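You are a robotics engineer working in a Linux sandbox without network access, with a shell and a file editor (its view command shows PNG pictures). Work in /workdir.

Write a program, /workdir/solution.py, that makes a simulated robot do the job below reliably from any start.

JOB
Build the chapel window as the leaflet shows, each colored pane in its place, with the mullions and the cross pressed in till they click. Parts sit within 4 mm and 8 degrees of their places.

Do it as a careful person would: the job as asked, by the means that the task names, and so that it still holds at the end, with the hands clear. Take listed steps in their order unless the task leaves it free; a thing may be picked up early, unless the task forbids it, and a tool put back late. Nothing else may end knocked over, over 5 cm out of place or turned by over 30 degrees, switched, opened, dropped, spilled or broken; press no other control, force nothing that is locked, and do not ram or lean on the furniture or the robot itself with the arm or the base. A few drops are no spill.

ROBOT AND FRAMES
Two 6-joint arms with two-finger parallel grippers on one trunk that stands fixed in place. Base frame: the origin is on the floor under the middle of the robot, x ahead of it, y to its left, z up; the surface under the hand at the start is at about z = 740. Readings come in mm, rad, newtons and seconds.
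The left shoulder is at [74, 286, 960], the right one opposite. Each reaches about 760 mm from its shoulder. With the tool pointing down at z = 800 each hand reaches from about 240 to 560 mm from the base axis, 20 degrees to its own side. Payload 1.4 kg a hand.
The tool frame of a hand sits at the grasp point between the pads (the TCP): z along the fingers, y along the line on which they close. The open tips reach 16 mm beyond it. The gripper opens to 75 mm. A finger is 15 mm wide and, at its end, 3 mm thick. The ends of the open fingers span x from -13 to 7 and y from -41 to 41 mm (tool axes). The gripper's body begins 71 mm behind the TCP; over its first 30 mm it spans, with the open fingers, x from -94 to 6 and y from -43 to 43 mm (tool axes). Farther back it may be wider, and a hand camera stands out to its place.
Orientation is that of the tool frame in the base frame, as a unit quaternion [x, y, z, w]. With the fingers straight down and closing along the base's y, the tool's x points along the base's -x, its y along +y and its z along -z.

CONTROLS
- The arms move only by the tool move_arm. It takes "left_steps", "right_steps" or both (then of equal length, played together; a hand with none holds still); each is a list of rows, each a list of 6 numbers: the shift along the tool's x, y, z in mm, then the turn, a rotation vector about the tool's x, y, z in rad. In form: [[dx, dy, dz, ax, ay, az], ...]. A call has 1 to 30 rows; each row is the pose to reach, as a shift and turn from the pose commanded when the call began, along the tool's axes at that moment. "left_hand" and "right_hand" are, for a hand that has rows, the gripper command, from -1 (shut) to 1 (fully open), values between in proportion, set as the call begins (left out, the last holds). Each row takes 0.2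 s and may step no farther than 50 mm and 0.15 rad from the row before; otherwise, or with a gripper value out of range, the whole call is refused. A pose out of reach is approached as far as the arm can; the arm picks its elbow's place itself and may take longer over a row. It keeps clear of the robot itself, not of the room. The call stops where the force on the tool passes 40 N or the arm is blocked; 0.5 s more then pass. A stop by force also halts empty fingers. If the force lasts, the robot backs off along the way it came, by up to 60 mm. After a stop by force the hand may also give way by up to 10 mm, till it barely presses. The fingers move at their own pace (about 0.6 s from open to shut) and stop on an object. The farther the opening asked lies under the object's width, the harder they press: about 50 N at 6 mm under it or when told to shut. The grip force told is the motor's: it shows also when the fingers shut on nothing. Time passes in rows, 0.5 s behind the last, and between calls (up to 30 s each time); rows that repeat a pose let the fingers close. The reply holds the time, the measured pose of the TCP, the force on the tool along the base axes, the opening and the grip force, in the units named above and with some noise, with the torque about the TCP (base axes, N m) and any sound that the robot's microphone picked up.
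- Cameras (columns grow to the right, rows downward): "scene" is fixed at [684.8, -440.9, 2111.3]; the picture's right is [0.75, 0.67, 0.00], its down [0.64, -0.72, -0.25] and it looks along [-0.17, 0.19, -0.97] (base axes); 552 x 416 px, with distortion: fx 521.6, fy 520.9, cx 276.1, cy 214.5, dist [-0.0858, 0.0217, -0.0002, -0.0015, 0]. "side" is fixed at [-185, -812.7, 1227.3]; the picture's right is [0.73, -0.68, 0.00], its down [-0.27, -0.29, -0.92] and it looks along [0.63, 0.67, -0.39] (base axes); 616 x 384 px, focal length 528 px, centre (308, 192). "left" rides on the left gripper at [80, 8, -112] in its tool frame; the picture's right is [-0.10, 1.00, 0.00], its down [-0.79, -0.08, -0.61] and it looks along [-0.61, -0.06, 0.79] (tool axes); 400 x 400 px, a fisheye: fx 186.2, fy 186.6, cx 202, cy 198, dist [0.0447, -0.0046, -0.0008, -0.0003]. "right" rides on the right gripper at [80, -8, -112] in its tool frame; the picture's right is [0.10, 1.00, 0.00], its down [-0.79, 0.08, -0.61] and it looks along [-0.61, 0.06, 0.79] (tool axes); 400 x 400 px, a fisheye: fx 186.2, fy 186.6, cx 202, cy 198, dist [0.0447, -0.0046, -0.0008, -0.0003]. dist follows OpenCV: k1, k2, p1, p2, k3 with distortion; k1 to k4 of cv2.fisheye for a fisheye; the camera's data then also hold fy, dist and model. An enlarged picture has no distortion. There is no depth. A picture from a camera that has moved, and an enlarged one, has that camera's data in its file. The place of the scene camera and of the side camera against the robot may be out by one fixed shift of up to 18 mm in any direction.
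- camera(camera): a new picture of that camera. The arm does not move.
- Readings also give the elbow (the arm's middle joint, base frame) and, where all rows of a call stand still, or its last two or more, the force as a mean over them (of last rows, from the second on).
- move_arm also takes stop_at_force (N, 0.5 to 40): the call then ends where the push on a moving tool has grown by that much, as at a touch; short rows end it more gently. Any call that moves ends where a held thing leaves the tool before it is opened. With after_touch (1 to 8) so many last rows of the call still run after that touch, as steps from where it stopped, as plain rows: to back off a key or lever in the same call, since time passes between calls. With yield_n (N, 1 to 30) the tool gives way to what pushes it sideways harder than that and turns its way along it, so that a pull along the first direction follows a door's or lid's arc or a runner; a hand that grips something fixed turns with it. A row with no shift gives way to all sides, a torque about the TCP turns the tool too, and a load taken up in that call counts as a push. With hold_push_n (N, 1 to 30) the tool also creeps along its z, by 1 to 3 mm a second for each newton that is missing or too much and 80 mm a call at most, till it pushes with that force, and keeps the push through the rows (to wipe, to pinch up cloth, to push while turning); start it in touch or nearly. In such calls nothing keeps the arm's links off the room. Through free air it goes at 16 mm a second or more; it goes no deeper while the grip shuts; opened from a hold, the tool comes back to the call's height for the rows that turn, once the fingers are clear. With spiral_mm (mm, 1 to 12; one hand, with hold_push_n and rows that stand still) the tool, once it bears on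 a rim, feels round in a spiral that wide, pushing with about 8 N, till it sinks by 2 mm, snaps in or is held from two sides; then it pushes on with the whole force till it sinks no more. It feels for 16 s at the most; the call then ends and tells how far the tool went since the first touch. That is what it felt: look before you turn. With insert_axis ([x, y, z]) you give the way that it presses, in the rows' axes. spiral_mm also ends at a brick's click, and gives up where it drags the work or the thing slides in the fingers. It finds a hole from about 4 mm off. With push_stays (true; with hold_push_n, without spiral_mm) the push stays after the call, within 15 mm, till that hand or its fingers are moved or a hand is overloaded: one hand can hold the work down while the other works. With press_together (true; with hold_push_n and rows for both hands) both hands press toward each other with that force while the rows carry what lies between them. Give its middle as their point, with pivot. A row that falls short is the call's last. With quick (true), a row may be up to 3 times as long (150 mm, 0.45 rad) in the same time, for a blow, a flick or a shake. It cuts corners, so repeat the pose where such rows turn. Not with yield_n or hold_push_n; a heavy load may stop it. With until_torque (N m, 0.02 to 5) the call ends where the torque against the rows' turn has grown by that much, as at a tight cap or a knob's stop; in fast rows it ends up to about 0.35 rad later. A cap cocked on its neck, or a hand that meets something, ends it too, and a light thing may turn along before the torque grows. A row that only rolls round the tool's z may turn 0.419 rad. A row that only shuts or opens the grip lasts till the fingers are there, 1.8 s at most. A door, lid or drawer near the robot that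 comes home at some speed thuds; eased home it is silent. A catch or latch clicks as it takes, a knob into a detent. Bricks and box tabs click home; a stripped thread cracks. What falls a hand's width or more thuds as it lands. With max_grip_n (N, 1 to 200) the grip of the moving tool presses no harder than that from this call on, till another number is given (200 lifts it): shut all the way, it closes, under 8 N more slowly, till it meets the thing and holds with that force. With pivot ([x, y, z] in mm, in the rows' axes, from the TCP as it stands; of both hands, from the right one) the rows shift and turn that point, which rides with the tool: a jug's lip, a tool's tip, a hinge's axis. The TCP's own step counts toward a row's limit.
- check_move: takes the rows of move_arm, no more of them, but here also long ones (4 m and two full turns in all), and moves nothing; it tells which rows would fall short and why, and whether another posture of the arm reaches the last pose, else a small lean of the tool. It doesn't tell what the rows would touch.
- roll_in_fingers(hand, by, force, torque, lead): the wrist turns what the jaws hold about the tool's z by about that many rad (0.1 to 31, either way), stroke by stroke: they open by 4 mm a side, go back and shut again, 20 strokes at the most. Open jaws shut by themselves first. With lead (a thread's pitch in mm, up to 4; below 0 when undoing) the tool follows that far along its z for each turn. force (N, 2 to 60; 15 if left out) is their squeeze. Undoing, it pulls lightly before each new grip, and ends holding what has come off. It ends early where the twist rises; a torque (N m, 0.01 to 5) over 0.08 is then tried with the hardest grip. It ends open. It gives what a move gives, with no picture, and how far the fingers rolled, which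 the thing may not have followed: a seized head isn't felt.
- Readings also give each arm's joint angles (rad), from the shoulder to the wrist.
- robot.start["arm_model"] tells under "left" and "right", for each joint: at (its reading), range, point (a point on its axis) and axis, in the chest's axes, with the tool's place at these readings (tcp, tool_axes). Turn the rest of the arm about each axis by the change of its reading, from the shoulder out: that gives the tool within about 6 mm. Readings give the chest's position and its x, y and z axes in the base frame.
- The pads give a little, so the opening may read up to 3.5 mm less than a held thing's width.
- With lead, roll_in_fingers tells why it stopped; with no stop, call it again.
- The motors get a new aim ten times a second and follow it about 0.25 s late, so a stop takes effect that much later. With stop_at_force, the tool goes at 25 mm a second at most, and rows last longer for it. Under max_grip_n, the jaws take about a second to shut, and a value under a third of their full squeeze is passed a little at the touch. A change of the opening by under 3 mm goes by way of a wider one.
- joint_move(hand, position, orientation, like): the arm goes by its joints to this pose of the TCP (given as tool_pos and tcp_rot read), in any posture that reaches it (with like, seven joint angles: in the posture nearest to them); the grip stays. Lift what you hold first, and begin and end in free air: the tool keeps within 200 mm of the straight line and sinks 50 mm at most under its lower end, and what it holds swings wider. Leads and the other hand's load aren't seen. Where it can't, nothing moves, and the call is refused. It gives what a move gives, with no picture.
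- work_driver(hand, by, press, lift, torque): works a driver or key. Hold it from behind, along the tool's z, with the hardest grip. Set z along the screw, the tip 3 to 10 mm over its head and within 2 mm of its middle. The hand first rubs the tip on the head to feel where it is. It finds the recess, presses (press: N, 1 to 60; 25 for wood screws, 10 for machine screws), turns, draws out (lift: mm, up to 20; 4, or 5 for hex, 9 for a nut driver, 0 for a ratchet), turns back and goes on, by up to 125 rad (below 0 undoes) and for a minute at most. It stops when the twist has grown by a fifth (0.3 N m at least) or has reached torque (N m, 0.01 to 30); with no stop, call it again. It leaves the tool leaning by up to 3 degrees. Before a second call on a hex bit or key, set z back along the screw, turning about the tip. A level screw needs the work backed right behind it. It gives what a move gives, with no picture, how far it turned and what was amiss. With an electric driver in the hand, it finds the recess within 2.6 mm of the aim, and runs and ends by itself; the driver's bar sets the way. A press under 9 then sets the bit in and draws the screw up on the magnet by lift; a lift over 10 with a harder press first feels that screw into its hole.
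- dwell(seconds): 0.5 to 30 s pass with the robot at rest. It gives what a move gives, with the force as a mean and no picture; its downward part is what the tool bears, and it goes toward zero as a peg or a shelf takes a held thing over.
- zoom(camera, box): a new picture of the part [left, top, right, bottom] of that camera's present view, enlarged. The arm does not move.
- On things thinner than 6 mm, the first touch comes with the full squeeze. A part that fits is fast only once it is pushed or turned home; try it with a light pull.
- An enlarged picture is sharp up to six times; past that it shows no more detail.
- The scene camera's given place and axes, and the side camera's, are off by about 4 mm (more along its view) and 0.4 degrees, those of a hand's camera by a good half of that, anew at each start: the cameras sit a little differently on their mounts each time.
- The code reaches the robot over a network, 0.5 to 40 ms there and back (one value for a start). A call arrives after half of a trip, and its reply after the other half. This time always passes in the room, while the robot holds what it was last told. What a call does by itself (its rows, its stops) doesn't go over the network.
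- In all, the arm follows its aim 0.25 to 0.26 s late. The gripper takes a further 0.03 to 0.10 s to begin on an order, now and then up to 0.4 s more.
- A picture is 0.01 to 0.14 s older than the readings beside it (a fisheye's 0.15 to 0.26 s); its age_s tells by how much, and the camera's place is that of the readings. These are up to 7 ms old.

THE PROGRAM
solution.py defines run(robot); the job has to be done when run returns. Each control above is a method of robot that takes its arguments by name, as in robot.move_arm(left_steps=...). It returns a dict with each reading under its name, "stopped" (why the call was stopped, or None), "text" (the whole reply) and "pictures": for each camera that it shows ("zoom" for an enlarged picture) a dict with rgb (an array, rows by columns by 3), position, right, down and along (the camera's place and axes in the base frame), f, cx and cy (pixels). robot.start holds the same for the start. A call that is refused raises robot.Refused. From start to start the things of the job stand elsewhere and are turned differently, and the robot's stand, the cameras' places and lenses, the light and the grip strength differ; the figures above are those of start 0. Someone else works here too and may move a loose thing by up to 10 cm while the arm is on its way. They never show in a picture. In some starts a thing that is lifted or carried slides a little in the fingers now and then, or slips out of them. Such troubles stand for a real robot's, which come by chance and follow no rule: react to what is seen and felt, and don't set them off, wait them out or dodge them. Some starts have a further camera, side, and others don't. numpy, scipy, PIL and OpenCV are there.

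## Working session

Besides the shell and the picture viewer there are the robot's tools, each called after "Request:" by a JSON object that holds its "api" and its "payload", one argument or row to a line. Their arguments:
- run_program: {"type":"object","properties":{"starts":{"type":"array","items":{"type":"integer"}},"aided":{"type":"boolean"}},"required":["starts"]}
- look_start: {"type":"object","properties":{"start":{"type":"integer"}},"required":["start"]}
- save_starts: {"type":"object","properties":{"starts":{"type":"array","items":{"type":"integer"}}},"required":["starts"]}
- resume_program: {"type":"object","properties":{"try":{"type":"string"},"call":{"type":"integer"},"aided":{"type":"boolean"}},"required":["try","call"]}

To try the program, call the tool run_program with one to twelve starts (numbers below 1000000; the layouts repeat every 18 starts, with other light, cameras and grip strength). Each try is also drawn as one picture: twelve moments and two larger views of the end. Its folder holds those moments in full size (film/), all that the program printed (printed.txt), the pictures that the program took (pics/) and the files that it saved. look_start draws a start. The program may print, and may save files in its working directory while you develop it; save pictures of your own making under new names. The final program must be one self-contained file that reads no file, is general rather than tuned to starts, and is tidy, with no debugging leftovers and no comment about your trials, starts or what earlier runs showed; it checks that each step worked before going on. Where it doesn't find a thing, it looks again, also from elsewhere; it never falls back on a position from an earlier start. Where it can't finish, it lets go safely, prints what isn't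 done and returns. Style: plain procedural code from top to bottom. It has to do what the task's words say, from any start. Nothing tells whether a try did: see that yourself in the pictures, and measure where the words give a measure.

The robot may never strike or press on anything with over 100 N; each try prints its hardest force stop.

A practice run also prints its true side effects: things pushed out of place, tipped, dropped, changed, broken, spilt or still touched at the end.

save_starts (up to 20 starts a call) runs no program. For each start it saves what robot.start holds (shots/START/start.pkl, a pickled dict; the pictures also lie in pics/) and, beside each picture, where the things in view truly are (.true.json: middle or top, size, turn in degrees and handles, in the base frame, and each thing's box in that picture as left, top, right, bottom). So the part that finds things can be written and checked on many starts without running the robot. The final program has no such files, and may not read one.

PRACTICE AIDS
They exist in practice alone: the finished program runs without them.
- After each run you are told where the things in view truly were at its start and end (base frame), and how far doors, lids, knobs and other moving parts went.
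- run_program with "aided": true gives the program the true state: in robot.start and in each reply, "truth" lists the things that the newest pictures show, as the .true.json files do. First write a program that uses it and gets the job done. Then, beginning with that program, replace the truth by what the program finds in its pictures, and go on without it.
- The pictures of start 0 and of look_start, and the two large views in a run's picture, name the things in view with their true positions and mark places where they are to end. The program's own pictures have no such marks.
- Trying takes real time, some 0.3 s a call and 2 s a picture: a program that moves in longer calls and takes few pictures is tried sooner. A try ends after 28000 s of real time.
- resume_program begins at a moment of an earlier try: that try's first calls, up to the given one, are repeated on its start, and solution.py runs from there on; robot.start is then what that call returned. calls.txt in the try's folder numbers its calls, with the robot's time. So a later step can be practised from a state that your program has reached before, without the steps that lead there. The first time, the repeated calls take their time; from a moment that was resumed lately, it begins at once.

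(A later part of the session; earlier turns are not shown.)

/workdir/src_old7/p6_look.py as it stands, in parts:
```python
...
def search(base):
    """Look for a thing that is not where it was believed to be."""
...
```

```bash
cd /workdir; cat src/p6_look.py
```

```text
# ---------------------------------------------------------------- keeping track of things and arms

def doubt(key, spread):
    """Grow the uncertainty of an arm's joint offsets or of a thing's pose."""
    if key not in belief.slots:
        belief.slots[key] = len(belief.cover) + np.arange(6)
        belief.cover = np.pad(belief.cover, (0, 6))
    rows = belief.slots[key]
    belief.cover[rows, rows] += np.square(spread)


def group(base):
    """A thing and all that stands on it."""
    return [name for name, thing in things.items() if thing["base"] == base]


def picture(arm):
    view = make_view(arm.hand, arm.robot.camera(camera=arm.hand)["pictures"][arm.hand])
    view["pose"] = arm.tool @ arm.mount
    return view


def close_up(arm, view, points):
    """An enlarged picture of the part of a hand's view that holds the points."""
    pixels = project(view, points)
    half = np.clip(np.ptp(pixels, axis=0).max() / 2 + 8, 34, 120)
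    middle = np.clip((pixels.min(0) + pixels.max(0)) / 2, half + 20, 380 - half)
    box = np.r_[middle - half, middle + half].tolist()
    zoom = make_view(arm.hand, arm.robot.zoom(camera=arm.hand, box=box)["pictures"]["zoom"])
    zoom["pose"] = view["pose"]
    return zoom


def sight(arm, base, views, turns=(0.0,), enough=0.5):
    """Fit a group to a hand's pictures, and share the correction between the things and the arms."""
    names, before, centre = group(base), things[base]["pose"], things[base]["pose"][:3, 3]
    doubt(arm.hand, [0.001] * 6)
    slopes = np.zeros((6, len(belief.cover)))
    slopes[:, belief.slots[base]] = np.eye(6)
    slopes[:, belief.slots[arm.hand]] = -jacobian(arm.hand, arm.joints, centre)
    expected = slopes @ belief.cover @ slopes.T + np.diag([0.5] * 3 + [0.001] * 3) ** 2
    fits = []
    for angle in turns:
        flip = before @ turn(Z, angle) @ inverse(before)
        move_things(names, flip)
        fits.append((*fit(names, views, centre, np.linalg.cholesky(expected)), flip))
        move_things(names, inverse(flip))
    move, found, left, flip = max(fits, key=lambda result: result[1])
    if found < enough:
        return False
    move_things(names, flip)
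    seen_from = inverse(move @ things[base]["pose"]) @ arm.tool
    gain = belief.cover @ slopes.T @ inverse(expected)
    change = gain @ step_between(shift(*centre), move @ shift(*centre))
    belief.cover += gain @ (left @ left.T - expected) @ gain.T
    for key, rows in belief.slots.items():
        if key in arms:
            arms[key].offset = arms[key].offset + change[rows]
        elif group(key):
            move_things(group(key), correction(change[rows], things[key]["pose"][:3, 3]))
    exact = joints_for(arm.hand, things[base]["pose"] @ seen_from) - arm.read
    arm.offset = exact if abs(exact - arm.offset).max() < 0.03 else arm.offset
    follow_arm(arm)
    for view in views:
        view["pose"] = arm.tool @ arm.mount
    return True


def refit(name, views, frame, spreads, enough=0.4):
    """Fit one part alone, free to shift and turn in a frame; each further spread has to fit better by its margin.

    A close-up, which comes last among the views, leads the search within a narrow spread.
    """
    axes, best, most = np.kron(np.eye(2), frame[:3, :3]), None, 0.0
    for margin, spread in spreads.items():
        if most + margin < 1:
            move, found, _ = fit([name], views[::-1] if max(spread) < 3 else views, frame[:3, 3], axes * spread)
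            if found > max(enough, most + margin):
                best = move
            most = max(most, found)
    if best is not None:
        move_things([name], best)
    return best is not None


def find_mount(arm, view):
    """Correct the camera's place on the hand by where it sees the fingers."""
    names = [arm.hand + " finger+", arm.hand + " finger-"]
    move, found, _ = fit(names, [view], arm.tool[:3, 3], np.eye(6)[:, :3] * 2.5)
    if found > 0.5:
        arm.mount = inverse(move @ arm.tool) @ arm.tool @ arm.mount


# ---------------------------------------------------------------- finding the things

def rider(shape_name, pose):
    return {"shape": shape_name, "pose": pose}


KIT = {
    "plinth": {},
    "pane rack": {f"pane {k}": rider("tinted pane", shift(*at, RACK_FLOOR)) for k, at in enumerate(PANE_SLOTS, 1)},
    "mullion rack": {f"mullion {k}": rider("mullion", shift(*at, RACK_FLOOR)) for k, at in enumerate(RACK_SOCKETS, 1)},
    "gable": {},
    "holder": {"cross": rider("cross", shift(z=HOLDER_FLOOR))},
    "light 1": {},
    "light 2": {},
}
RACKS = ("plinth", "pane rack", "mullion rack", "holder")
NOWHERE = shift(z=-500)
LOOK_ALIKE_TURNS = {"plinth": (0, np.pi), "holder": (0, np.pi / 2)}


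def places_for(base, view, count):
    """Where a picture may show a thing with what stands on it, leaving out places that are taken."""
    back = inverse(things[base]["pose"])
    members = [rider(things[name]["shape"], back @ things[name]["pose"]) for name in group(base)]
    yaws = [0.0] if kind_of(base) == "light" else np.arange(0, 180, 15 if base == "holder" else 5) * DEG
    places = [pose for _, pose in likely_places(view, members, yaws, count + 4)]
    return [pose for pose in places if gaps(apply(pose, [(0, 0, 12)]), 0, [base, *SIDE])[0] > 5][:count]


def set_down(base, pose):
    """Believe a group to stand at a pose, and forget what was known of its place."""
    move_things(group(base), pose @ inverse(things[base]["pose"]))
    doubt(base, [0] * 6)
    belief.cover[belief.slots[base]] = belief.cover[:, belief.slots[base]] = 0


def scene_view():
    """A picture from above, with the camera's place set right by the things that are known."""
    view = make_view("scene", arms["left"].robot.camera(camera="scene")["pictures"]["scene"])
    names = [name for base in RACKS if base not in belief.lost for name in group(base)]
    if names:
        move, found, _ = fit(names, [view], np.array([*TABLE_MIDDLE, TABLE]), np.diag([10, 10, 8, 0.005, 0.005, 0.01]))
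        view["pose"] = inverse(move) @ view["pose"] if found > 0.4 else view["pose"]
    return view


def look_over(point, distance=290, swing=0.0, slant=15 * DEG):
    """Take a picture of a point with the hand that gets there best."""
    views = [(*viewpoint(arm, point, distance, swing, slant), arm) for arm in arms.values() if not arm.held]
    joints, cost, arm = min(views, key=lambda view: view[1] + abs(point[1] - 300 * SIDE[view[2].hand]) / 300)
    if not np.isfinite(cost):
        raise Trouble("no hand gets a view of the place")
    travel(arm, joints)
    return arm, picture(arm)


def confirm(base):
    """Check from near by that a thing is about where it is believed to be."""
    doubt(base, [10, 10, 0, 0, 0, 0 if kind_of(base) == "light" else 0.06 + 0.15 * (base == "holder")])
    for swing in (0.0, 0.7):
        arm, view = look_over(things[base]["pose"][:3, 3] + [0, 0, 30], swing=swing)
        if sight(arm, base, [view], LOOK_ALIKE_TURNS.get(base, (0,))):
            return True
    return False


def search_views(near):
    """Pictures of the table: from above with the arms parked, and then from the hands."""
    for arm in arms.values():
        travel(arm, PARKED)
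    yield scene_view()
    points = [np.array([x, y, TABLE]) for x in (330, 560) for y in (-330, -110, 110, 330)]
    for point in sorted(points, key=lambda point: length(point - near)):
        yield look_over(point, 330)[1]


def search_rack(base):
    """Look for a thing that stands upright, but not where it was believed to."""
    tried, believed = [], things[base]["pose"]
    for view in search_views(believed[:3, 3]):
        for pose in places_for(base, view, 2):
            if sum(length(pose[:3, 3] - other) < 25 for other in tried) < 2:
                tried.append(pose[:3, 3])
                set_down(base, pose)
                if confirm(base):
                    return
                set_down(base, believed)
    raise Trouble(f"the {base} was not found", base)


def middle_of(name):
    points = SHAPES[things[name]["shape"]]["points"]
    return apply(things[name]["pose"], [(points.min(0) + points.max(0)) / 2])[0]


def outline_of(name):
    return apply(things[name]["pose"], SHAPES[things[name]["shape"]]["points"])


def best_pose(name, poses, views, spread):
    """Fit a part from several poses and keep the best; gives the share of its outline that was found."""
    fits = []
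    for pose in poses:
        things[name]["pose"] = pose
        move, found, _ = fit([name], views, middle_of(name), np.diag(spread))
        move_things([name], move)
        fits.append((found * (gaps(middle_of(name)[None] + [0, 0, 5], 0, [name, *SIDE])[0] > 0), move @ pose))
    found, things[name]["pose"] = max(fits, key=lambda result: result[0])
    return found


def bed_down(name):
    """Square up a part that lies about as it would at rest, and put it on what is just under it."""
    pose, middle = things[name]["pose"], middle_of(name)
    ups = (RESTS[kind_of(name)][:, None] @ SYMMETRIES[kind_of(name)])[..., 2, :3].reshape(-1, 3) @ pose[:3, :3].T
    tilt = np.cross(ups[ups[:, 2].argmax()], [0, 0, 1])
    level = length(tilt) < 0.08
    move_things([name], correction(np.r_[0, 0, 0, tilt * level], middle))
    gap = gaps(outline_of(name), 0, [name, *SIDE]).min()
    set_down(name, shift(z=-gap * (abs(gap) < 10)) @ things[name]["pose"])
    doubt(name, [3, 3, 0, 0, 0, 0.03] if level else [3, 3, 1, 0.03, 0.03, 0.03])


def sight_racks(arm, view, point):
    """Set a hand's place right by the racks round a point."""
    for base in RACKS:
        if length((things[base]["pose"][:3, 3] - point)[:2]) < 250 and base not in belief.lost:
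            sight(arm, base, [view])


def look_near(point, swing, slant):
    arm, view = look_over(point, 240, swing, slant)
    sight_racks(arm, view, point)
    return arm, view


def pin_down(name, arm, view, swing):
    """Tell from close-ups of its ends which way up a part lies, and check its pose from another side."""
    if kind_of(name) != "light":
        heights = SHAPES[things[name]["shape"]]["points"][:, 2]
        ends = [close_up(arm, view, outline_of(name)[heights == z]) for z in (heights.min(), heights.max())]
        half = shift(z=heights.max() / 2)
        turns = turn(X, np.array([0, 0, 180, 180]) * DEG) @ turn(Z, np.array([0, 90, 0, 90]) * DEG)
        poses = things[name]["pose"] @ half @ turns @ inverse(half)
        if best_pose(name, poses, ends, [1, 1, 3, 0.02, 0.02, 0.02]) < 0.55:
            return False
    bed_down(name)
    arm, view = look_over(middle_of(name), 240, swing + 0.7, 35 * DEG)
    return sight(arm, name, [view, close_up(arm, view, outline_of(name))], enough=0.55)


def still_there(name):
    """Look for a part about where it is believed to be: it may have shifted, or stick askew."""
    believed, middle = things[name]["pose"], middle_of(name)
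    arm, view = look_near(middle, 0.0, 30 * DEG)
    for wobble, enough in ((0.01, 0.88), (0.2, 0.65)):
        moves = chance.normal(size=(16, 6)) * [6, 6, 6, wobble, wobble, 0.2]
        poses = [correction(move, middle) @ believed for move in moves]
        if best_pose(name, poses, [view], [5, 5, 5, 0.4 * wobble, 0.4 * wobble, 0.08]) > enough:
            return pin_down(name, arm, view, 0.0)
    return False


def locate(name, point, swing):
    """Look near a point for a part that may lie in any way."""
    arm, view = look_near(point, swing, (15 + 20 * abs(swing)) * DEG)
    for pixels in stray_patches(view, SHAPES[things[name]["shape"]]["solids"][0]["paint"], point)[:2]:
        middle = pixels.mean(0)
        zoom = close_up(arm, view, at_height(view, middle + 1.5 * (pixels - middle), 0))
        for wobble, enough in ((0.0, 0.6), (0.3, 0.65)):
            things[name]["pose"] = NOWHERE
            poses = likely_poses(zoom, name, project(zoom, at_height(view, [middle], 0))[0], wobble)
            if best_pose(name, poses, [zoom], [2, 2, 6, 0.01 + wobble / 3, 0.01 + wobble / 3, 0.06]) > enough:
                return pin_down(name, arm, view, swing)
    return False


def search_part(name):
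    """Look for a part that has fallen or was moved: where it last was, and then wherever its paint shows."""
    things[name]["base"], last, tried = name, belief.worked_at, []
    if things[name]["pose"][2, 3] > 0:
        last = belief.worked_at = np.r_[middle_of(name)[:2], TABLE + 15]
        if still_there(name):
            return
    things[name]["pose"] = NOWHERE
    for view in search_views(last):
        patches = stray_patches(view, SHAPES[things[name]["shape"]]["solids"][0]["paint"], last)
        for point in [at_height(view, [pixels.mean(0)], 15)[0] for pixels in patches[:2]] + [last] * (not tried):
            visits = sum(length(point - other) < 40 for other in tried)
            tried.append(point)
            if visits < 3 and locate(name, point, (0.0, -0.7, 0.5)[visits]):
                return
            things[name]["pose"] = NOWHERE
    raise Trouble(f"{name} was not found", name)


def find_stands(view):
    """The leaflet's stand, and one that turns its back on the robot, rise behind the kit."""
    for name, facing in (("leaflet stand", -90), ("other stand", 90)):
        taken = [thing["pose"][:3, 3] for thing in things.values() if thing["shape"] == "stand"]
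        yaws, fits = (facing + np.arange(-24, 25, 4)) * DEG, []
        for _, pose in likely_places(view, [rider("stand", np.eye(4))], yaws, 4, (755, 50), (195, 650), 8.0):
            if all(length(pose[:3, 3] - other) > 300 for other in taken):
                things[name] = {"shape": "stand", "pose": pose, "base": name}
                move, found, _ = fit([name], [view], pose[:3, 3], np.eye(6)[:, [0, 1, 5]] * [25, 25, 0.06])
                fits.append((found, move @ pose))
        if fits:
            things[name]["pose"] = max(fits, key=lambda result: result[0])[1]


def name_panes():
    """Tell by its paint which pane stands in each slot of the rack."""
    paints, names = [paint for row in PANE_ROWS for paint in row], list(KIT["pane rack"])
    probes = [(x, 0, z) for x in range(-22, 23, 4) for z in (28, 33, 38)]
    match = np.zeros((len(paints), len(names)))
    for count, swing in enumerate((0.0, 0.7, -0.7)):
        arm, view = look_over(things["pane rack"]["pose"][:3, 3] + [0, 0, 30], swing=swing)
        if not sight(arm, "pane rack", [view]):
            raise Trouble("the pane rack is not where it was", "pane rack")
        pixels = np.array([project(view, apply(things[name]["pose"], probes)) for name in names])
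        match += np.array([sample(paint_map(view, paint), pixels).mean(1) for paint in paints])
        chosen = linear_sum_assignment(-match)
        if np.sort(match[chosen])[1] > 0.35 * (count + 1):
            break
    for k, slot in zip(*chosen):
        things[names[slot]]["shape"] = paints[k] + " pane"


def wake(robot):
    """Set up the models of the arms, and of their cameras."""
    for hand in SIDE:
        arms[hand] = make_arm(robot, hand)
        doubt(hand, [0.02, 0.02, 0.02, 0.04, 0.04, 0.04])
    things["shelf"] = {"shape": "shelf", "pose": np.eye(4), "base": "shelf"}
    note(robot.start)
    for arm in arms.values():
        view = make_view(arm.hand, robot.start["pictures"][arm.hand])
        learn_cast(view)
        find_mount(arm, view)


def survey():
    """Find the kit: roughly from above, with the arms parked, and then from near by."""
    for arm in arms.values():
        travel(arm, PARKED)
    view = scene_view()
    learn_cast(view)
    find_stands(view)
    for base, riders in KIT.items():
        things[base] = {"shape": base.rstrip(" 12"), "pose": np.eye(4), "base": base}
        things.update({name: dict(part, base=base) for name, part in riders.items()})
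        set_down(base, NOWHERE)
        for pose in places_for(base, view, 1):
            set_down(base, pose)
    for base in KIT:
        if things[base]["pose"][2, 3] < 0 or not confirm(base):
            set_down(base, NOWHERE)
            belief.lost.append(base)
```

```bash
cd /workdir; ls runs/036_start68/pics | awk -F_ '$1>=400 && $1<=440' | grep png | tr '\n' ' '; sed -n 395,412p runs/036_start68/calls.txt | cut -c1-220; cat vf.py | head -40
```

```text
402_right.png 403_zoom.png 405_right.png 406_zoom.png 411_right.png 412_zoom.png 414_right.png 415_zoom.png 421_right.png 422_zoom.png 424_right.png 427_right.png 432_right.png 433_zoom.png 436_right.png 437_zoom.png 395 780.1 s move_arm
396 782.0 s move_arm
397 783.9 s move_arm
398 785.9 s move_arm
399 787.8 s move_arm
400 789.7 s move_arm
401 791.6 s move_arm
402 793.6 s move_arm
403 793.6 s camera
404 793.6 s zoom
405 797.1 s move_arm
406 799.2 s move_arm
407 801.4 s move_arm
408 802.7 s move_arm
409 805.8 s move_arm
410 805.9 s camera
411 806.3 s zoom
412 813.5 s move_arm
# vf.py run n[:view] ... -> v/a.png
exec(open('off.py').read())
F=fits(sys.argv[1]);ims=[]
for a in sys.argv[2:]:
    plain=a.endswith('p');a=a.rstrip('p')
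    n,k=(a+':0').split(':')[:2];r=F[int(n)];v=restore(r)[int(k)]
    im=overlay(v,r['names'],2) if not plain else v['rgb'][:,:,::-1].astype(np.uint8)
    im=cv2.resize(im,(int(im.shape[1]*620/im.shape[0]),620),interpolation=cv2.INTER_AREA if not plain else cv2.INTER_CUBIC)
    cv2.putText(im,a,(5,20),0,.7,(0,255,255),2);ims.append(im)
mont(ims,'v/a.png',min(3,len(ims)) if len(ims)!=4 else 2)
```

```bash
cd /workdir; python3 vf.py 036_start68 235:1 235:1p 235:0 237:0p 240:1p 243:0p
```

```text
(no output)
```

View /workdir/v/a.png

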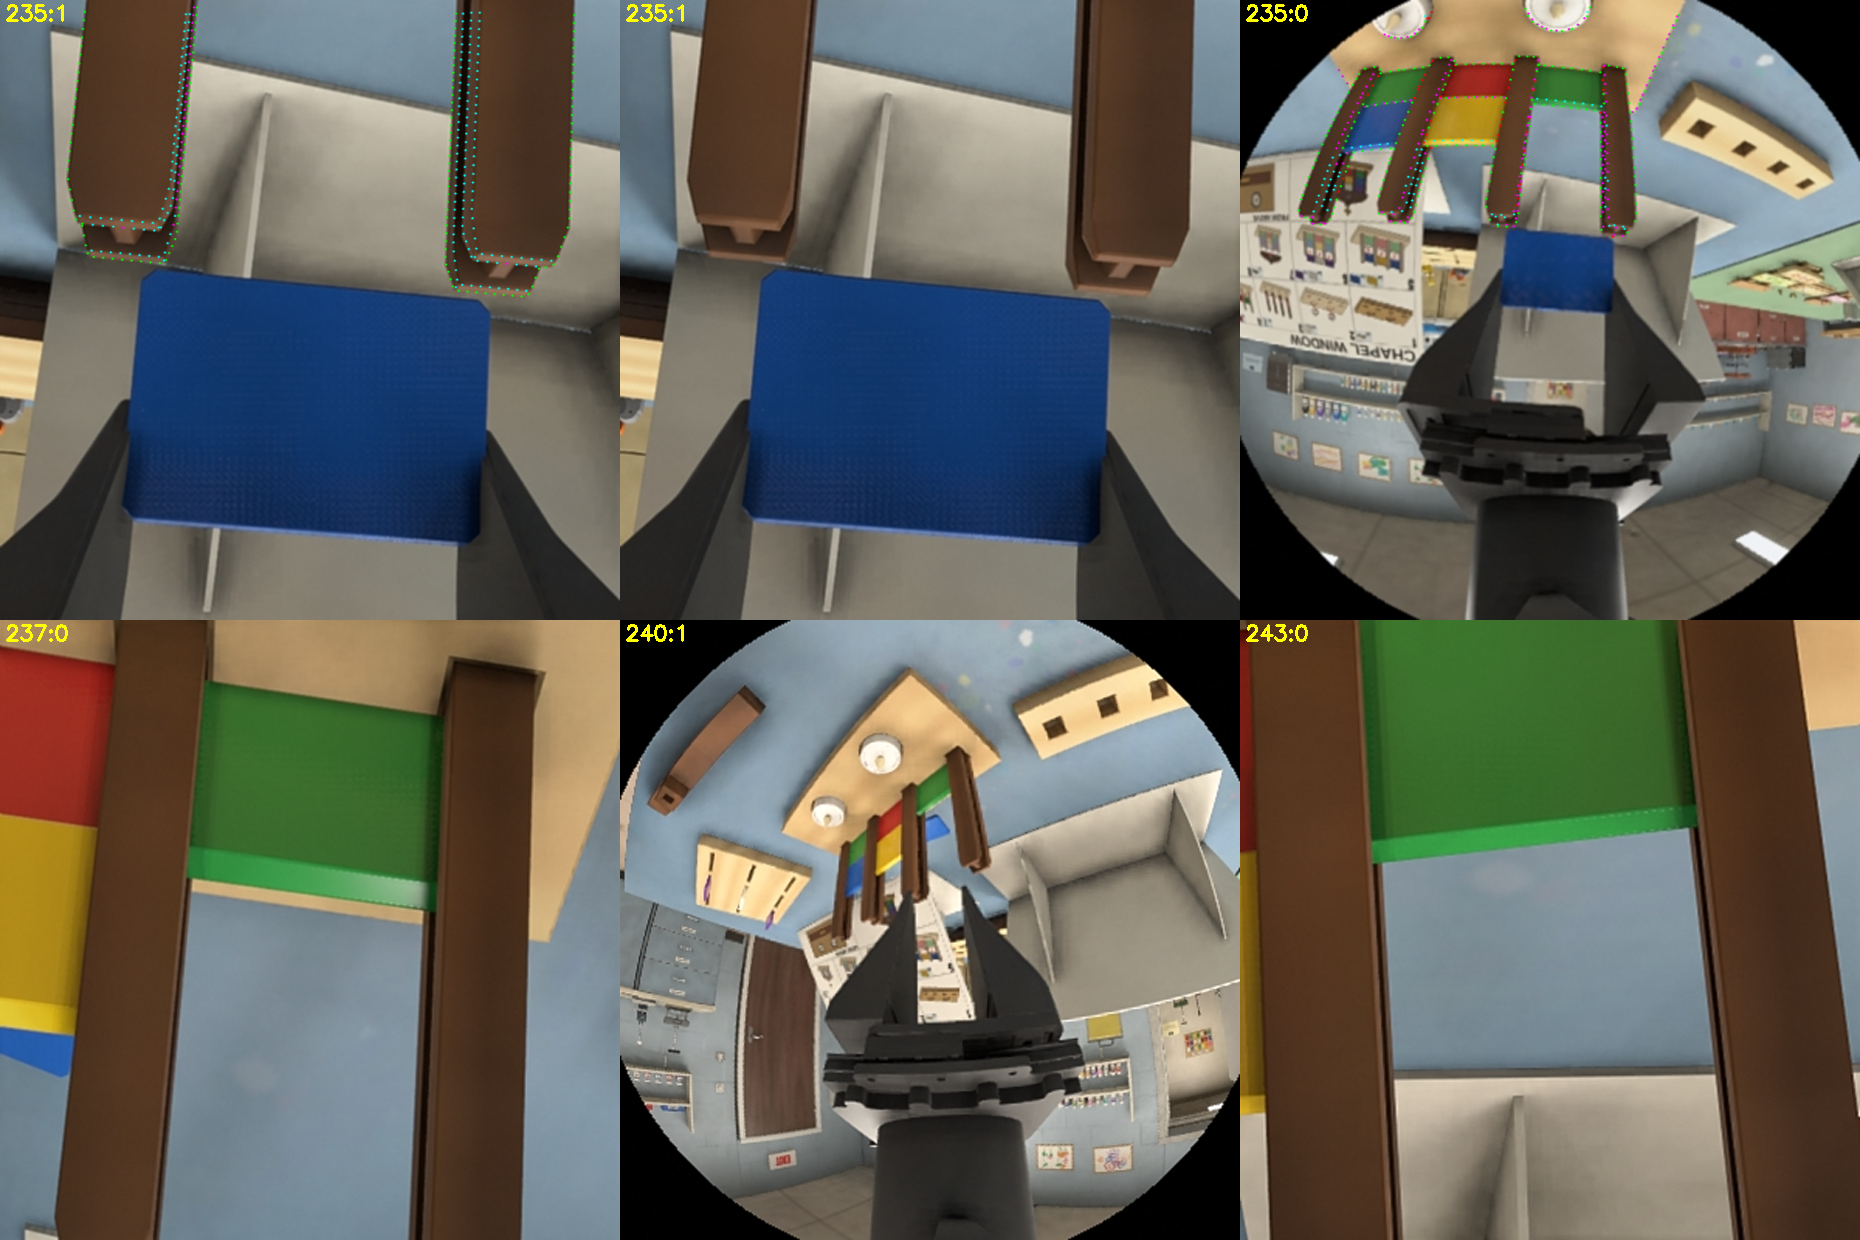

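```bash
cd /workdir; cat t63.py; python3 t63.py 036 | tail -30
```

```text
# panes: dips, pops, and the true error at the last look
exec(open('t56.py').read().split("def episodes")[0]+"def error"+open('t56.py').read().split("def error")[1].split("def replay")[0])
import re
rows=[]
for d in sorted(glob.glob('runs/%s*'%sys.argv[1])):
    S=[s for s in recs(d) if s['held'] and s['base']=='plinth' and s['ok'] and s['n']==2];cur=None
    for l in open(d+'/dev.txt'):
        m=re.match(r'\[(\d+) \d+s\] +(.*)',l)
        if not m: continue
        c,t=int(m[1]),m[2]
        if t.startswith('====='): cur=dict(run=d[-2:],head=t,dips=[],pops=0,c=c) if 'pane' in t and 'plinth' in t else None
        if not cur: continue
        if t.startswith('dip'): cur['dips'].append([float(x) for x in re.search(r'\[(.*?)\]',t)[1].split()]);cur.setdefault('first',c)
        if 'pop' in t and '!!' in t: cur['pops']+=t.count('pop')
        if t.startswith(('PUT','TROUBLE')):
            s=[s for s in S if cur['c']<s['call']<=cur.get('first',0)]
            if s and cur['dips']:
                s=s[-1];tool=tool_at(s['hand'],s['read']+s['after'])
                e=error(s,inverse(tool_at(s['hand'],s['read']+s['before']))@s['part']['pose']) if 0 else error(s,inverse(tool)@s['part']['pose'])
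                away=s['P1'][:3,:3].T@unit(np.r_[(s['part']['pose'][:3,3]-s['eye'][:3,3])[:2],0])
                ep=None if e is None else e[0]*away+e[1]*np.cross([0,0,1],away)+[0,0,e[2]]
                h=cur['head'].split();rows.append((cur['run'],cur['c'],h[-5],h[-3],cur['pops'],t[:3],e,ep,cur['dips']))
            cur=None
for r in rows:
    if r[4] or len(r[8])>1 or r[5]!='PUT' or len(sys.argv)>2: print(*r[:6],'err',None if r[6] is None else (r[6].round(1).tolist(),r[7].round(1).tolist()),r[8])
for w in ('56','5'):
    E=np.array([r[6] for r in rows if r[6] is not None and r[2]==w]);print(w,len(E),'pops',sum(r[4]>0 for r in rows if r[2]==w),'of',sum(r[2]==w for r in rows),E.mean(0),E.std(0))
print('first dip depth',np.round(np.percentile([r[8][0][2] for r in rows],[0,10,25,50,75,90,100]),1))
75 474 56 48 0 PUT err ([-0.7, 0.1, -0.3], [-0.0, -0.7, -0.3]) [[-0.4, -0.1, 1.9], [0.3, -0.4, -4.3]]
75 532 56 48 1 PUT err ([0.4, 0.1, -0.4], [-0.0, 0.4, -0.4]) [[-0.5, -0.6, -5.0]]
75 677 56 48 0 PUT err ([0.3, 0.7, 0.5], [-0.7, 0.3, 0.5]) [[0.3, 0.2, 4.0], [0.9, 1.2, 3.8], [0.9, 1.6, 4.3], [1.7, 0.3, 1.4], [2.2, 0.2, -2.4]]
78 343 56 24 0 PUT err ([-0.6, 0.7, 0.3], [-0.7, -0.5, 0.3]) [[-0.4, 0.4, 0.9], [-0.4, 0.0, -1.7]]
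78 438 56 32 0 PUT err ([-0.2, 0.9, 0.4], [-0.9, -0.2, 0.4]) [[0.8, 0.4, 0.4], [0.6, 0.1, -1.6]]
78 525 56 24 0 PUT err ([-0.4, 0.0, 0.5], [-0.0, -0.4, 0.5]) [[-0.0, 0.9, 0.5], [0.4, 0.8, 0.3], [0.4, 0.3, -1.2]]
78 583 56 32 0 PUT err ([-0.3, 0.6, -0.4], [-0.7, -0.2, -0.4]) [[0.3, 0.1, -0.2], [0.7, -0.1, -2.2]]
78 767 56 32 0 PUT err ([-0.1, 0.2, 0.1], [-0.2, -0.1, 0.1]) [[-1.3, 0.4, -0.5], [-1.7, -0.1, -4.1]]
81 245 56 32 0 PUT err ([-0.4, -0.5, 0.4], [-0.5, 0.3, 0.4]) [[-0.5, -1.0, 3.3], [-0.3, -0.9, 0.7], [-0.5, -0.6, -2.1]]
81 365 56 48 0 PUT err ([-0.3, -0.5, -0.4], [-0.5, 0.3, -0.4]) [[0.8, -0.5, 2.9], [0.5, -0.4, -0.4], [0.4, 0.0, -3.1]]
81 509 56 48 0 PUT err ([-0.3, -0.8, -0.2], [-0.8, 0.2, -0.2]) [[0.5, -0.7, 3.3], [0.1, -0.8, 0.5], [-0.4, -1.0, 0.1], [-0.7, -0.7, -2.0]]
81 541 56 32 0 PUT err ([0.6, -0.9, -0.5], [-0.8, -0.7, -0.5]) [[-0.8, -0.5, -0.4], [-1.5, -0.4, -2.8]]
81 601 56 40 0 PUT err ([-0.7, -0.8, 0.2], [-0.9, 0.7, 0.2]) [[0.9, -0.2, 2.9], [1.0, 0.1, -0.3], [1.0, 0.8, -4.4]]
82 325 56 48 0 PUT err ([0.1, 0.5, -0.0], [-0.6, 0.0, -0.0]) [[0.2, 0.4, 1.1], [0.4, 0.4, 0.8], [0.5, -0.0, -2.3]]
82 353 56 48 0 PUT err ([-0.4, 0.9, -0.5], [-0.9, -0.4, -0.5]) [[-0.2, 0.2, -0.2], [-0.0, 0.2, -0.3], [0.3, 0.1, -0.7], [0.6, 0.3, -0.6], [0.6, -0.5, -4.3]]
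82 469 56 44 0 PUT err ([-0.0, 0.0, -0.2], [-0.0, -0.0, -0.2]) [[0.6, 0.8, 1.1], [0.3, 0.4, -1.7]]
82 513 56 52 0 PUT err ([-0.3, 0.5, 0.0], [-0.5, -0.3, 0.0]) [[-0.1, 0.2, -0.2], [-0.2, 0.1, -0.5], [0.1, -0.1, -2.9]]
82 548 56 48 0 PUT err ([-0.5, 0.1, -0.6], [-0.1, -0.5, -0.6]) [[0.3, -0.1, 0.9], [0.9, -0.3, 0.5], [1.0, -0.5, -2.8]]
82 589 56 48 0 PUT err ([-0.4, 0.4, 0.4], [-0.4, -0.4, 0.4]) [[0.8, 0.2, 1.8], [0.9, -0.6, -3.2]]
87 217 56 32 0 PUT err ([-0.9, 0.1, 0.3], [-0.1, -0.9, 0.3]) [[-0.4, -0.3, -0.7], [-0.6, -0.5, -2.6]]
87 251 5 32 1 PUT err ([-0.0, -0.8, -0.1], [0.0, -0.8, -0.1]) [[-0.2, -0.8, -4.4]]
87 337 5 44 1 PUT err ([-0.0, 0.5, 0.1], [-0.0, 0.5, 0.1]) [[0.2, -0.1, 1.8], [-0.3, -0.1, 0.6], [-0.4, 0.3, -0.4], [-0.8, 0.3, -1.0]]
87 427 56 32 0 PUT err ([-0.7, 0.3, 0.6], [-0.2, -0.7, 0.6]) [[0.5, -0.2, -0.6], [0.2, -0.0, -0.8]]
87 463 56 40 0 PUT err ([-0.4, -0.2, 0.3], [0.3, -0.4, 0.3]) [[0.1, 0.6, 1.8], [0.2, 0.2, -1.1]]
87 497 5 44 0 PUT err ([1.6, -0.2, -0.8], [1.6, -0.1, -0.8]) [[0.4, -0.6, -0.7], [0.4, -0.7, -0.9]]
87 565 56 44 0 PUT err ([0.2, -0.1, 0.2], [0.1, 0.2, 0.2]) [[0.3, 0.7, 1.3], [0.1, 0.4, -3.5]]
87 600 5 40 0 PUT err ([-0.3, 0.4, 1.0], [-0.3, 0.3, 1.0]) [[1.1, 0.0, 4.2], [0.7, -0.3, 0.7], [0.7, -0.3, 0.3], [0.7, -0.3, 0.2], [0.2, -0.4, -3.9]]
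56 92 pops 4 of 92 [-0.047  0.058 -0.021] [0.691 0.512 0.466]
5 13 pops 2 of 13 [-0.063 -0.026 -0.038] [0.722 0.469 0.513]
first dip depth [-5.  -2.6 -1.4 -0.2  1.3  2.6  4.3]
```

```bash
cd /workdir; cat src/p2_shapes.py; cat src/p4_move.py
```

```text
# ---------------------------------------------------------------- shapes

OUTLINE, RIM, LIP = 0, 1, 2


def solid(points, paint, faint=False):
    """A convex solid with its planes and edges. A faint one hides things but is not looked for."""
    points = np.array(points, float)
    planes = ConvexHull(points).equations
    planes = planes[~np.triu(length(planes[:, None] - planes) < 1e-3, 1).any(0)]
    lies_on = abs(points @ planes[:, :3].T + planes[:, 3]) < 0.01
    edges = []
    for a, b in itertools.combinations(range(len(planes)), 2):
        ends = points[lies_on[:, a] & lies_on[:, b]]
        if len(ends) > 1 and not faint:
            order = np.argsort(ends @ np.cross(planes[a, :3], planes[b, :3]))
            edges.append((ends[order[0]], ends[order[-1]], planes[a, :3], planes[b, :3], OUTLINE, paint))
    return {"points": points, "planes": planes, "edges": edges, "paint": paint}


def rectangle(wide, deep, z, x=0.0, y=0.0):
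    return np.array([[x + a * wide / 2, y + b * deep / 2, z] for a, b in ((1, 1), (-1, 1), (-1, -1), (1, -1))])


def circle(radius, z, x=0.0, y=0.0, corners=24):
    angles = np.arange(corners) * 2 * np.pi / corners
    return np.stack([x + radius * np.cos(angles), y + radius * np.sin(angles), 0 * angles + z], -1)


def block(wide, deep, bottom, top, paint, x=0.0, y=0.0, faint=False):
    return solid([*rectangle(wide, deep, bottom, x, y), *rectangle(wide, deep, top, x, y)], paint, faint)


def slab(wide, deep, height, paint, chamfer=1.0):
    """A block with its upper and lower edges broken."""
    rings = [(chamfer, 0), (0, chamfer), (0, height - chamfer), (chamfer, height)]
    return solid([p for inset, z in rings for p in rectangle(wide - 2 * inset, deep - 2 * inset, z)], paint)


def hole(outer, inner, paint):
    """The edges of a hole: its lip on the surface, and its rim below the chamfer."""
    up, edges = np.array([0, 0, 1.0]), []
    for a, b, c, d in zip(outer, np.roll(outer, -1, 0), inner, np.roll(inner, -1, 0)):
        chamfer, wall = unit(np.cross(b - a, c - a)), unit(np.cross(up, b - a))
        edges += [(a, b, up, chamfer, LIP, paint), (c, d, chamfer, wall, RIM, paint)]
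    return edges


def shape(solids, holes=(), spacing=1.5):
    """Solids and holes, with points spread along all of their edges."""
    rows = []
    for a, b, first, second, kind, paint in [e for s in solids for e in s["edges"]] + sum(holes, []):
        count = max(1, int(length(b - a) / spacing))
        for part in (np.arange(count) + 0.5) / count:
            rows.append((a + (b - a) * part, unit(b - a), first, second, kind, paint,
                         min(part, 1 - part) * length(b - a) if length(b - a) > 6 else 3.0))
    keys = ("at", "along", "first", "second", "kind", "paint", "from_end")
    return {"solids": solids, "points": np.vstack([s["points"] for s in solids]),
            "edges": {key: np.array([row[k] for row in rows]) for k, key in enumerate(keys)}}


PLINTH_TOP = 24.0
SOCKETS = [(x, -28.0) for x in (-96, -32, 32, 96)]
RECESSES = [(-50.0, 30.0), (50.0, 30.0)]
RACK_SOCKETS = [(x, 0.0) for x in (-84, -28, 28, 84)]
PANE_SLOTS = [(x, y) for y in (-70, 0, 70) for x in (-75, 0, 75)]
PANE_ROWS = [("green", "red", "green"), ("blue", "yellow", "blue"), ("purple", "white", "purple")]
PANE_PAINTS = ("green", "red", "blue", "yellow", "purple", "white")
RACK_FLOOR, HOLDER_FLOOR = 6.0, 3.1
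MULLION_LENGTH = 149.0
PANE_HEIGHT = 40.0
GABLE_TOP = 70.0
RECESS_DEPTH, SOCKET_DEPTH, GABLE_DEPTH, BOSS_DEPTH = 6.0, 16.0, 11.0, 12.0
MULLION_TOP = PLINTH_TOP - SOCKET_DEPTH + MULLION_LENGTH
WINDOW = SOCKETS[0][1]


def socket(wide, deep, z, x, y, paint, chamfer=1.1):
    return hole(rectangle(wide + 2 * chamfer, deep + 2 * chamfer, z, x, y),
                rectangle(wide, deep, z - chamfer, x, y), paint)


def mullion_shape():
    solids = []
    for side in (1, -1):
        rings = [(13.0, 3.1, 7.5, 0.0), (16.0, 3.1, 9.0, 1.5), (16.0, 3.1, 9.0, 143.0), (13.0, 4.9, 7.5, 149.0)]
        solids.append(solid([p for wide, inner, outer, z in rings
                             for p in rectangle(wide, outer - inner, z, y=side * (inner + outer) / 2)], "brown"))
    return shape(solids + [block(6, 12, 1, 145, "brown", faint=True)])


def pane_shape(paint):
    rings = [(52.3, 0), (56.3, 2), (56.3, PANE_HEIGHT - 2), (52.3, PANE_HEIGHT)]
    return shape([solid([p for wide, z in rings for p in rectangle(wide, 5, z)], paint)])


def gable_solids():
    arch = [(110, 0), (110, 17), (90, 30.3), (55, 44.2), (14, 54.1)]
    boss = [*rectangle(28, 26.2, 50), *rectangle(28, 26.2, GABLE_TOP - 1.2), *rectangle(25.6, 23.8, GABLE_TOP)]
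    body = [(a * x, b * 15, z) for x, z in arch for a in (1, -1) for b in (1, -1)]
    return [solid(body, "brown"), solid(boss, "brown")]


def cross_solids(foot):
    post = [*rectangle(7, 7, foot), *rectangle(10, 10, foot + 1.5), *rectangle(10, 10, foot + 66)]
    return [solid(post, "gold"), block(38, 10.2, foot + 40.3, foot + 50.2, "gold")]


def finger_shape(side):
    """A finger whose pad lies in the plane y = 0."""
    rings = [[(x, side * y, z) for x in (6, inner) for y in (0, thick)]
             for z, inner, thick in ((15.6, -7.4, 1.9), (-12, -27, 6.6), (-50, -53, 22.3), (-71, -70, 24))]
    return shape([solid(rings[k] + rings[k + 1], "black", faint=k == 2) for k in range(3)])


SHAPES = {
    "plinth": shape([slab(250, 125, PLINTH_TOP, "wood")],
                    [socket(16.7, 18.7, PLINTH_TOP, x, y, "wood") for x, y in SOCKETS]
                    + [hole(circle(21.5, PLINTH_TOP, x, y), circle(20.45, PLINTH_TOP - 1.2, x, y), "wood")
                       for x, y in RECESSES]),
    "mullion rack": shape([slab(220, 60, 26, "wood")], [socket(19.2, 21.2, 26, x, y, "wood") for x, y in RACK_SOCKETS]),
    "pane rack": shape([slab(235, 190, 22, "wood")]),
    "holder": shape([block(55, 55, 0, 14, "wood")]),
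    "light": shape([solid([*circle(18.5, 0), *circle(19, 0.5), *circle(19, 16), *circle(18, 17)], "white"),
                    solid([*circle(5.5, 17, corners=8), (0, 0, 36)], "flame", faint=True)]),
    "mullion": mullion_shape(),
    "gable": shape(gable_solids(), [socket(11, 11, GABLE_TOP, 0, 0, "brown", 1.4)]),
    "cross": shape(cross_solids(0), spacing=1.0),
    "crown": shape(gable_solids() + cross_solids(GABLE_TOP - BOSS_DEPTH)),
    "window": shape([block(208, 18, PLINTH_TOP, MULLION_TOP, "brown", y=WINDOW, faint=True)]),
    "stand": shape([block(421, 192, 0, 3, "white"),
                    solid([*rectangle(421, 3, 0, y=-94.5), *rectangle(421, 3, 270, y=54)], "white"),
                    solid([*rectangle(260, 180, 0), *rectangle(260, 2, 225, y=32)], "white", faint=True)], spacing=5),
    "shelf": shape([block(245, 860, 780, 850, "black", x=45, faint=True),
                    block(70, 70, 850, 1700, "black", x=-45, faint=True),
                    block(140, 140, 0, 780, "black", faint=True),
                    *(block(110, 110, 850, 1000, "black", x=60, y=y, faint=True) for y in (-300, 300))]),
    "finger+": finger_shape(1),
    "finger-": finger_shape(-1),
    "palm": shape([block(100, 110, -170, -68, "black", x=-44, faint=True)]),
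    **{paint + " pane": pane_shape(paint) for paint in (*PANE_PAINTS, "tinted")},
}
WEIGHTS = {"gable": 1.5, "crown": 1.6, "mullion": 0.2, "light": 0.15}

# The ways in which each kind of part comes to rest, upright first, and the turns that leave it as it was.
RESTS = {kind: np.array([np.eye(4), *(turn(axis, angle * DEG) for axis, angle in tilts)])
         for kind, tilts in {"light": [(Y, 90), (Y, 133)], "mullion": [(X, 90), (Y, 90)], "pane": [(X, 90)],
                             "cross": [(X, 90), (Y, 69), (Y, 132)], "gable": [(X, 90)], "crown": [(X, 90)]}.items()}
HALF_TURNS = turn(Z, np.array([0, np.pi]))
SYMMETRIES = {"light": turn(Z, np.arange(0, 360, 10) * DEG), "mullion": HALF_TURNS, "gable": HALF_TURNS,
              "cross": HALF_TURNS, "crown": HALF_TURNS,
              "pane": np.concatenate([HALF_TURNS, HALF_TURNS @ shift(z=PANE_HEIGHT) @ turn(X, np.pi)])}


# ---------------------------------------------------------------- moving the arms

LAG = np.array([7.0, 27.5, 18.5, 22.0, 16.3, 12.7]) / 1000
SAG = np.array([0.0, -4.0, -3.0, 0.0, 0.0, 0.0]) / 1000
STIFFNESS = np.array([80, 80, 80, 10, 10, 10]) * 1000.0
TIPS = (0, 0, 10)
FIRM, GENTLE = 200, 2
JOINT_CHOICES = np.array(list(itertools.product((0, 1), repeat=6)))
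arms = {}
belief = SimpleNamespace(slots={}, cover=np.zeros((0, 0)), latched=0, tried=[], reseated=[], lost=[],
                         worked_at=np.r_[TABLE_MIDDLE, TABLE])


class Trouble(Exception):
    """A step did not work out. It names the thing that has to be looked for again, if any."""

    def __init__(self, message, missing=None):
        super().__init__(message)
        self.missing = missing


def read_joints(reply, hand):
    """The joint angles as read, sharpened by the finer reading of the tool's place."""
    joints = np.delete(reply[hand + "_joint angles"], 2)
    place = tool_at(hand, joints)[:3, 3]
    slopes = jacobian(hand, joints, place)[:3]
    miss = reply[hand + "_tool_pos"] - place
    return joints + slopes.T @ np.linalg.solve(slopes @ slopes.T + 125 ** 2 * np.eye(3), miss)


def make_arm(robot, hand):
    joints = read_joints(robot.start, hand)
    camera = make_view(hand, robot.start["pictures"][hand])["pose"]
    return SimpleNamespace(robot=robot, hand=hand, aim=joints, adrift=True, read=joints, offset=np.zeros(6),
                           lag=LAG.copy(), sag=SAG.copy(), mount=inverse(tool_at(hand, joints)) @ camera,
                           held=None, grip=None, width=0.0)


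def follow_arm(arm):
    """Put the model of the hand, and what it holds, where the arm truly is."""
    arm.joints = arm.read + arm.offset
    arm.tool = tool_at(arm.hand, arm.joints)
    for part, side in (("palm", 0), ("finger+", 1), ("finger-", -1)):
        things[f"{arm.hand} {part}"] = {"shape": part, "pose": arm.tool @ shift(y=side * arm.opening / 2),
                                        "base": arm.hand}
    if arm.held:
        things[arm.held]["pose"] = arm.tool @ arm.grip


def note(reply):
    for hand, arm in arms.items():
        arm.read = read_joints(reply, hand)
        arm.opening, arm.force = reply[hand + "_opening"], np.array(reply[hand + "_ft_force"])
        follow_arm(arm)
    sounds = str(reply.get("heard", ""))
    belief.latched += sounds.count("snap") - sounds.count("pop")
    return reply


def effort(hand, path):
    """How many rows of move_arm each leg of a path of joint angles takes."""
    poses = tool_at(hand, path)
    steps = step_between(poses[:-1], poses[1:])
    return np.maximum(length(steps[:, :3]) / 40, length(steps[:, 3:]) / 0.09)


def send(arm, aims, **options):
    """Command one set of joint angles after another."""
    aims = np.vstack([arm.aim, np.clip(aims, LOWEST, HIGHEST)])
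    legs = zip(aims, aims[1:], effort(arm.hand, aims))
    aims = np.vstack([np.linspace(a, b, int(rows) + 2)[1:] for a, b, rows in legs])
    for first in range(0, len(aims), 30):
        rows = step_between(tool_at(arm.hand, arm.aim), tool_at(arm.hand, aims[first:first + 30]))
        reply = note(arm.robot.move_arm(**{arm.hand + "_steps": rows.tolist()}, **options))
        arm.aim = aims[first:first + 30][-1]
        if reply["stopped"] or any("out of reach" in key for key in reply):
            arm.aim, arm.adrift = arm.read, True
            if reply["stopped"] or abs(rows).max() > 1e-6:
                raise Trouble(f"the {arm.hand} arm stopped: {reply['stopped'] or 'out of reach'}")


def resync(arm):
    """After a stop the commanded pose is unknown: set it anew."""
    if arm.adrift:
        pose = tool_at(arm.hand, arm.read)
        note(arm.robot.joint_move(hand=arm.hand, position=pose[:3, 3].tolist(),
                                  orientation=Rotation.from_matrix(pose[:3, :3]).as_quat().tolist(),
                                  like=np.insert(arm.read, 2, 0).tolist()))
        arm.aim, arm.adrift = joints_for(arm.hand, pose), False


def bearing(arm, push=0.0):
    """What the soft joints must be told beyond their angles, to bear what is held and to push down."""
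    point = things[arm.held]["pose"][:3, 3] if arm.held else apply(arm.tool, [TIPS])[0]
    weight = WEIGHTS.get(things[arm.held]["shape"], 0.0) if arm.held else 0.0
    return arm.sag + jacobian(arm.hand, arm.joints, point)[2] * (weight - push) / STIFFNESS


def drive(arm, path, push=0.0, learn=False, **options):
    """Go along true joint angles, leading each joint by the friction that holds it back."""
    if np.isnan(path).any():
        raise Trouble(f"the {arm.hand} arm does not reach")
    resync(arm)
    place, way, aims = arm.read, np.zeros(6), []
    for goal in np.array(path) - arm.offset:
        moves = abs(goal - place) > 0.0005
        way, place = np.where(moves, np.sign(goal - place), way), np.where(moves, goal, place)
        aims.append(place + way * arm.lag)
    take_up = arm.read + 0.8 * np.sign(aims[0] - arm.read) * arm.lag
    send(arm, np.array([take_up, *aims, aims[-1], aims[-1], place]) + bearing(arm, push), **options)
    if learn:
        short = np.clip(place - arm.read, -0.008, 0.008) * abs(way)
        arm.lag = np.clip(arm.lag + 0.25 * short * way, 0.6 * LAG, 1.6 * LAG)
        arm.sag = arm.sag + 0.25 * short


def eased(hand, corners, pace=1.0):
    """Joint angles along a path with corners, starting and ending gently."""
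    fine = np.vstack([np.linspace(a, b, 8, endpoint=False) for a, b in zip(corners, corners[1:])] + [corners[-1]])
    done = np.r_[0, np.cumsum(effort(hand, fine) + 1e-9)]
    parts = np.linspace(0, np.pi, int(1.6 * done[-1] / pace) + 5)[1:]
    return np.stack([np.interp(done[-1] * (1 - np.cos(parts)) / 2, done, column) for column in fine.T], -1)


def slide(arm, goal, pace=0.4):
    """Take the tool to a pose in a straight line."""
    step = step_between(arm.tool, goal)
    corners = joints_for(arm.hand, np.array([arm.tool @ from_step(step * part) for part in np.linspace(0, 1, 7)]))
    if np.isnan(corners).any():
        raise Trouble(f"the {arm.hand} arm does not reach")
    drive(arm, eased(arm.hand, corners, pace))


def lift(arm, rise):
    """Take a hand straight up, or up and back where the arm does not reach that high."""
    for up, back in itertools.product((rise, rise / 2), (0, 15, 30, 45)):
        goal = shift(z=up) @ arm.tool @ shift(z=-back)
        if leeway(joints_for(arm.hand, goal)) > 0:
            return slide(arm, goal)


def settle(arm, goal, tip, within, turn_within, lean=(0.0, 0.0)):
    """Nudge a few joints at a time till a point of the tool (tip, in its frame) is where the goal puts it.

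    The height matters less: the point may lie a little off along an upright or leaning line.
    Tells whether it was about there already.
    """
    weigh = np.diag(1 / np.array([within, within, max(within, 2.0), *[turn_within] * 3]))
    weigh[:2, 2] = -np.array(lean) / within
    for count in range(10):
        here, there = apply(arm.tool, [tip])[0], apply(goal, [tip])[0]
        miss = weigh @ np.r_[there - here, Rotation.from_matrix(goal[:3, :3] @ arm.tool[:3, :3].T).as_rotvec()]
        if max(length(miss[:3]), length(miss[3:])) < (1 if count else 1.3):
            break
        slopes = weigh @ jacobian(arm.hand, arm.joints, here) * JOINT_CHOICES[1:, None]
        nudges = np.linalg.pinv(slopes) @ miss
        left = length(miss - np.einsum("kij,kj->ki", slopes, nudges)) ** 2 + (slopes ** 2).sum((1, 2)) * 0.0012 ** 2
        drive(arm, arm.joints + np.linspace(0, 1, 4)[1:, None] * nudges[left.argmin()], learn=True)
    return count == 0


def shoulder_lean(arm, point):
    """How far a point goes sideways for each mm that the shoulder alone lifts it."""
    slopes = jacobian(arm.hand, arm.joints, point)[:3, 1]
    return slopes[:2] / slopes[2]


def dip(arm, point, drop, push):
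    """Lower a point by the shoulder alone, while friction keeps the other joints still."""
    nudge = -drop / jacobian(arm.hand, arm.joints, point)[2, 1] * np.eye(6)[1]
    drive(arm, arm.joints + np.linspace(0, 1, 5)[1:, None] * nudge, push)


def finger_order(arm, opening):
    return {} if opening is None else {arm.hand + "_hand": float(np.clip(opening / 37.5 - 1, -1, 1))}


def set_fingers(arm, opening, **options):
    resync(arm)
    send(arm, [arm.aim] * 4, **finger_order(arm, opening), **options)


def shut(arm, squeeze=FIRM):
    set_fingers(arm, 0, max_grip_n=squeeze)
```

```bash
cd /workdir; cat > t66.py <<'E'
import glob,re,numpy as np,sys
rows=[]
for d in sorted(glob.glob('runs/0[23]*')):
    if int(d[5:8])<24: continue
    cur=None
    try: L=open(d+'/dev.txt').readlines()
    except: continue
    for l in L:
        m=re.match(r'\[(\d+) \d+s\] +(.*)',l)
        if not m: continue
        c,t=int(m[1]),m[2]
        if t.startswith('====='): cur=dict(run=d[5:],head=t,dips=[],pops=0,c=c,go=None) if 'pane' in t and 'plinth' in t else None
        if not cur: continue
        if t.startswith('dip'): cur['dips'].append([float(x) for x in re.search(r'\[(.*?)\]',t)[1].split()])
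        if t.startswith('let go'): cur['go']=[float(x) for x in re.search(r'\[(.*?)\]',t)[1].split()]
        if 'pop' in t and '!!' in t: cur['pops']+=t.count('pop'); cur['popat']='go' if cur['go'] else 'dip'
        if t.startswith(('PUT','TROUBLE')):
            if cur['go']: rows.append((cur['run'],cur['c'],cur['head'].split()[-5],cur['pops'],t[:3]!='PUT',cur['go'],len(cur['dips']),cur.get('popat')))
            cur=None
z=np.array([r[5][2] for r in rows]);pop=np.array([r[3]>0 for r in rows]);bad=np.array([r[4] for r in rows])
for a,b in zip([-20,-8,-6,-5,-4.5,-4,-3.5,-3,-2.5,-2,-1.5,-1],[-8,-6,-5,-4.5,-4,-3.5,-3,-2.5,-2,-1.5,-1,5]):
    k=(z>a)&(z<=b);print(a,b,k.sum(),'pops',pop[k].sum(),'bad',bad[k].sum())
for r in rows:
    if r[4] or (r[3] and int(r[0][:3])>=35): print(r)
E
python3 t66.py
```

```text
-20 -8 3 pops 3 bad 0
-8 -6 3 pops 0 bad 0
-6 -5 10 pops 5 bad 0
-5 -4.5 10 pops 6 bad 0
-4.5 -4 22 pops 7 bad 0
-4 -3.5 11 pops 0 bad 0
-3.5 -3 23 pops 3 bad 0
-3 -2.5 30 pops 4 bad 0
-2.5 -2 36 pops 2 bad 0
-2 -1.5 38 pops 3 bad 0
-1.5 -1 43 pops 3 bad 2
-1 5 155 pops 14 bad 8
('028_start18', 219, '56', 0, True, [0.4, -0.3, 3.3], 0, None)
('028_start21', 355, '56', 0, True, [0.3, 0.5, 4.0], 0, None)
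('028_start21', 433, '56', 1, True, [0.4, 0.6, 4.4], 0, 'dip')
('028_start28', 410, '56', 0, True, [-0.1, 0.1, 5.0], 0, None)
('029_start19', 241, '5', 0, True, [0.8, -1.7, 2.5], 2, None)
('029_start28', 690, '56', 0, True, [-1.0, -0.9, 0.1], 1, None)
('032_start37', 287, '5', 0, True, [0.9, 0.4, 2.6], 1, None)
('033_start55', 411, '56', 0, True, [0.1, 1.0, -1.0], 2, None)
('035_start57', 371, '56', 1, False, [-0.1, -0.1, -2.7], 1, 'dip')
('035_start57', 569, '56', 2, False, [-0.2, -1.4, -8.3], 1, 'dip')
('035_start58', 296, '5', 2, False, [-0.7, -0.5, -5.2], 1, 'dip')
('035_start58', 545, '56', 0, True, [0.7, 0.4, 0.0], 3, None)
('035_start58', 606, '56', 1, False, [-0.0, 0.9, 36.7], 1, 'dip')
('035_start60', 474, '56', 1, False, [-0.4, -0.4, -4.6], 1, 'dip')
('035_start60', 555, '56', 2, False, [-0.4, 0.4, -4.7], 1, 'dip')
('035_start60', 786, '56', 1, False, [-0.1, -0.3, -5.3], 1, 'dip')
('035_start61', 255, '56', 1, False, [0.1, -1.2, -4.6], 1, 'dip')
('035_start77', 362, '56', 1, False, [-0.1, -0.2, -4.8], 1, 'dip')
('035_start77', 465, '56', 2, False, [0.4, 1.1, -8.0], 1, 'dip')
('036_start66', 517, '56', 1, False, [-0.9, 0.3, -1.1], 1, 'go')
('036_start67', 307, '56', 1, False, [0.7, -0.7, -4.5], 3, 'dip')
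('036_start68', 378, '56', 0, True, [-0.1, 0.5, -1.2], 3, None)
('036_start71', 309, '56', 2, False, [0.1, -0.9, -4.3], 1, 'dip')
('036_start75', 532, '56', 1, False, [-0.5, -0.6, -5.0], 1, 'dip')
('036_start87', 251, '5', 1, False, [-0.2, -0.8, -4.4], 1, 'dip')
('036_start87', 337, '5', 1, False, [-0.8, 0.3, -1.0], 4, 'go')
```

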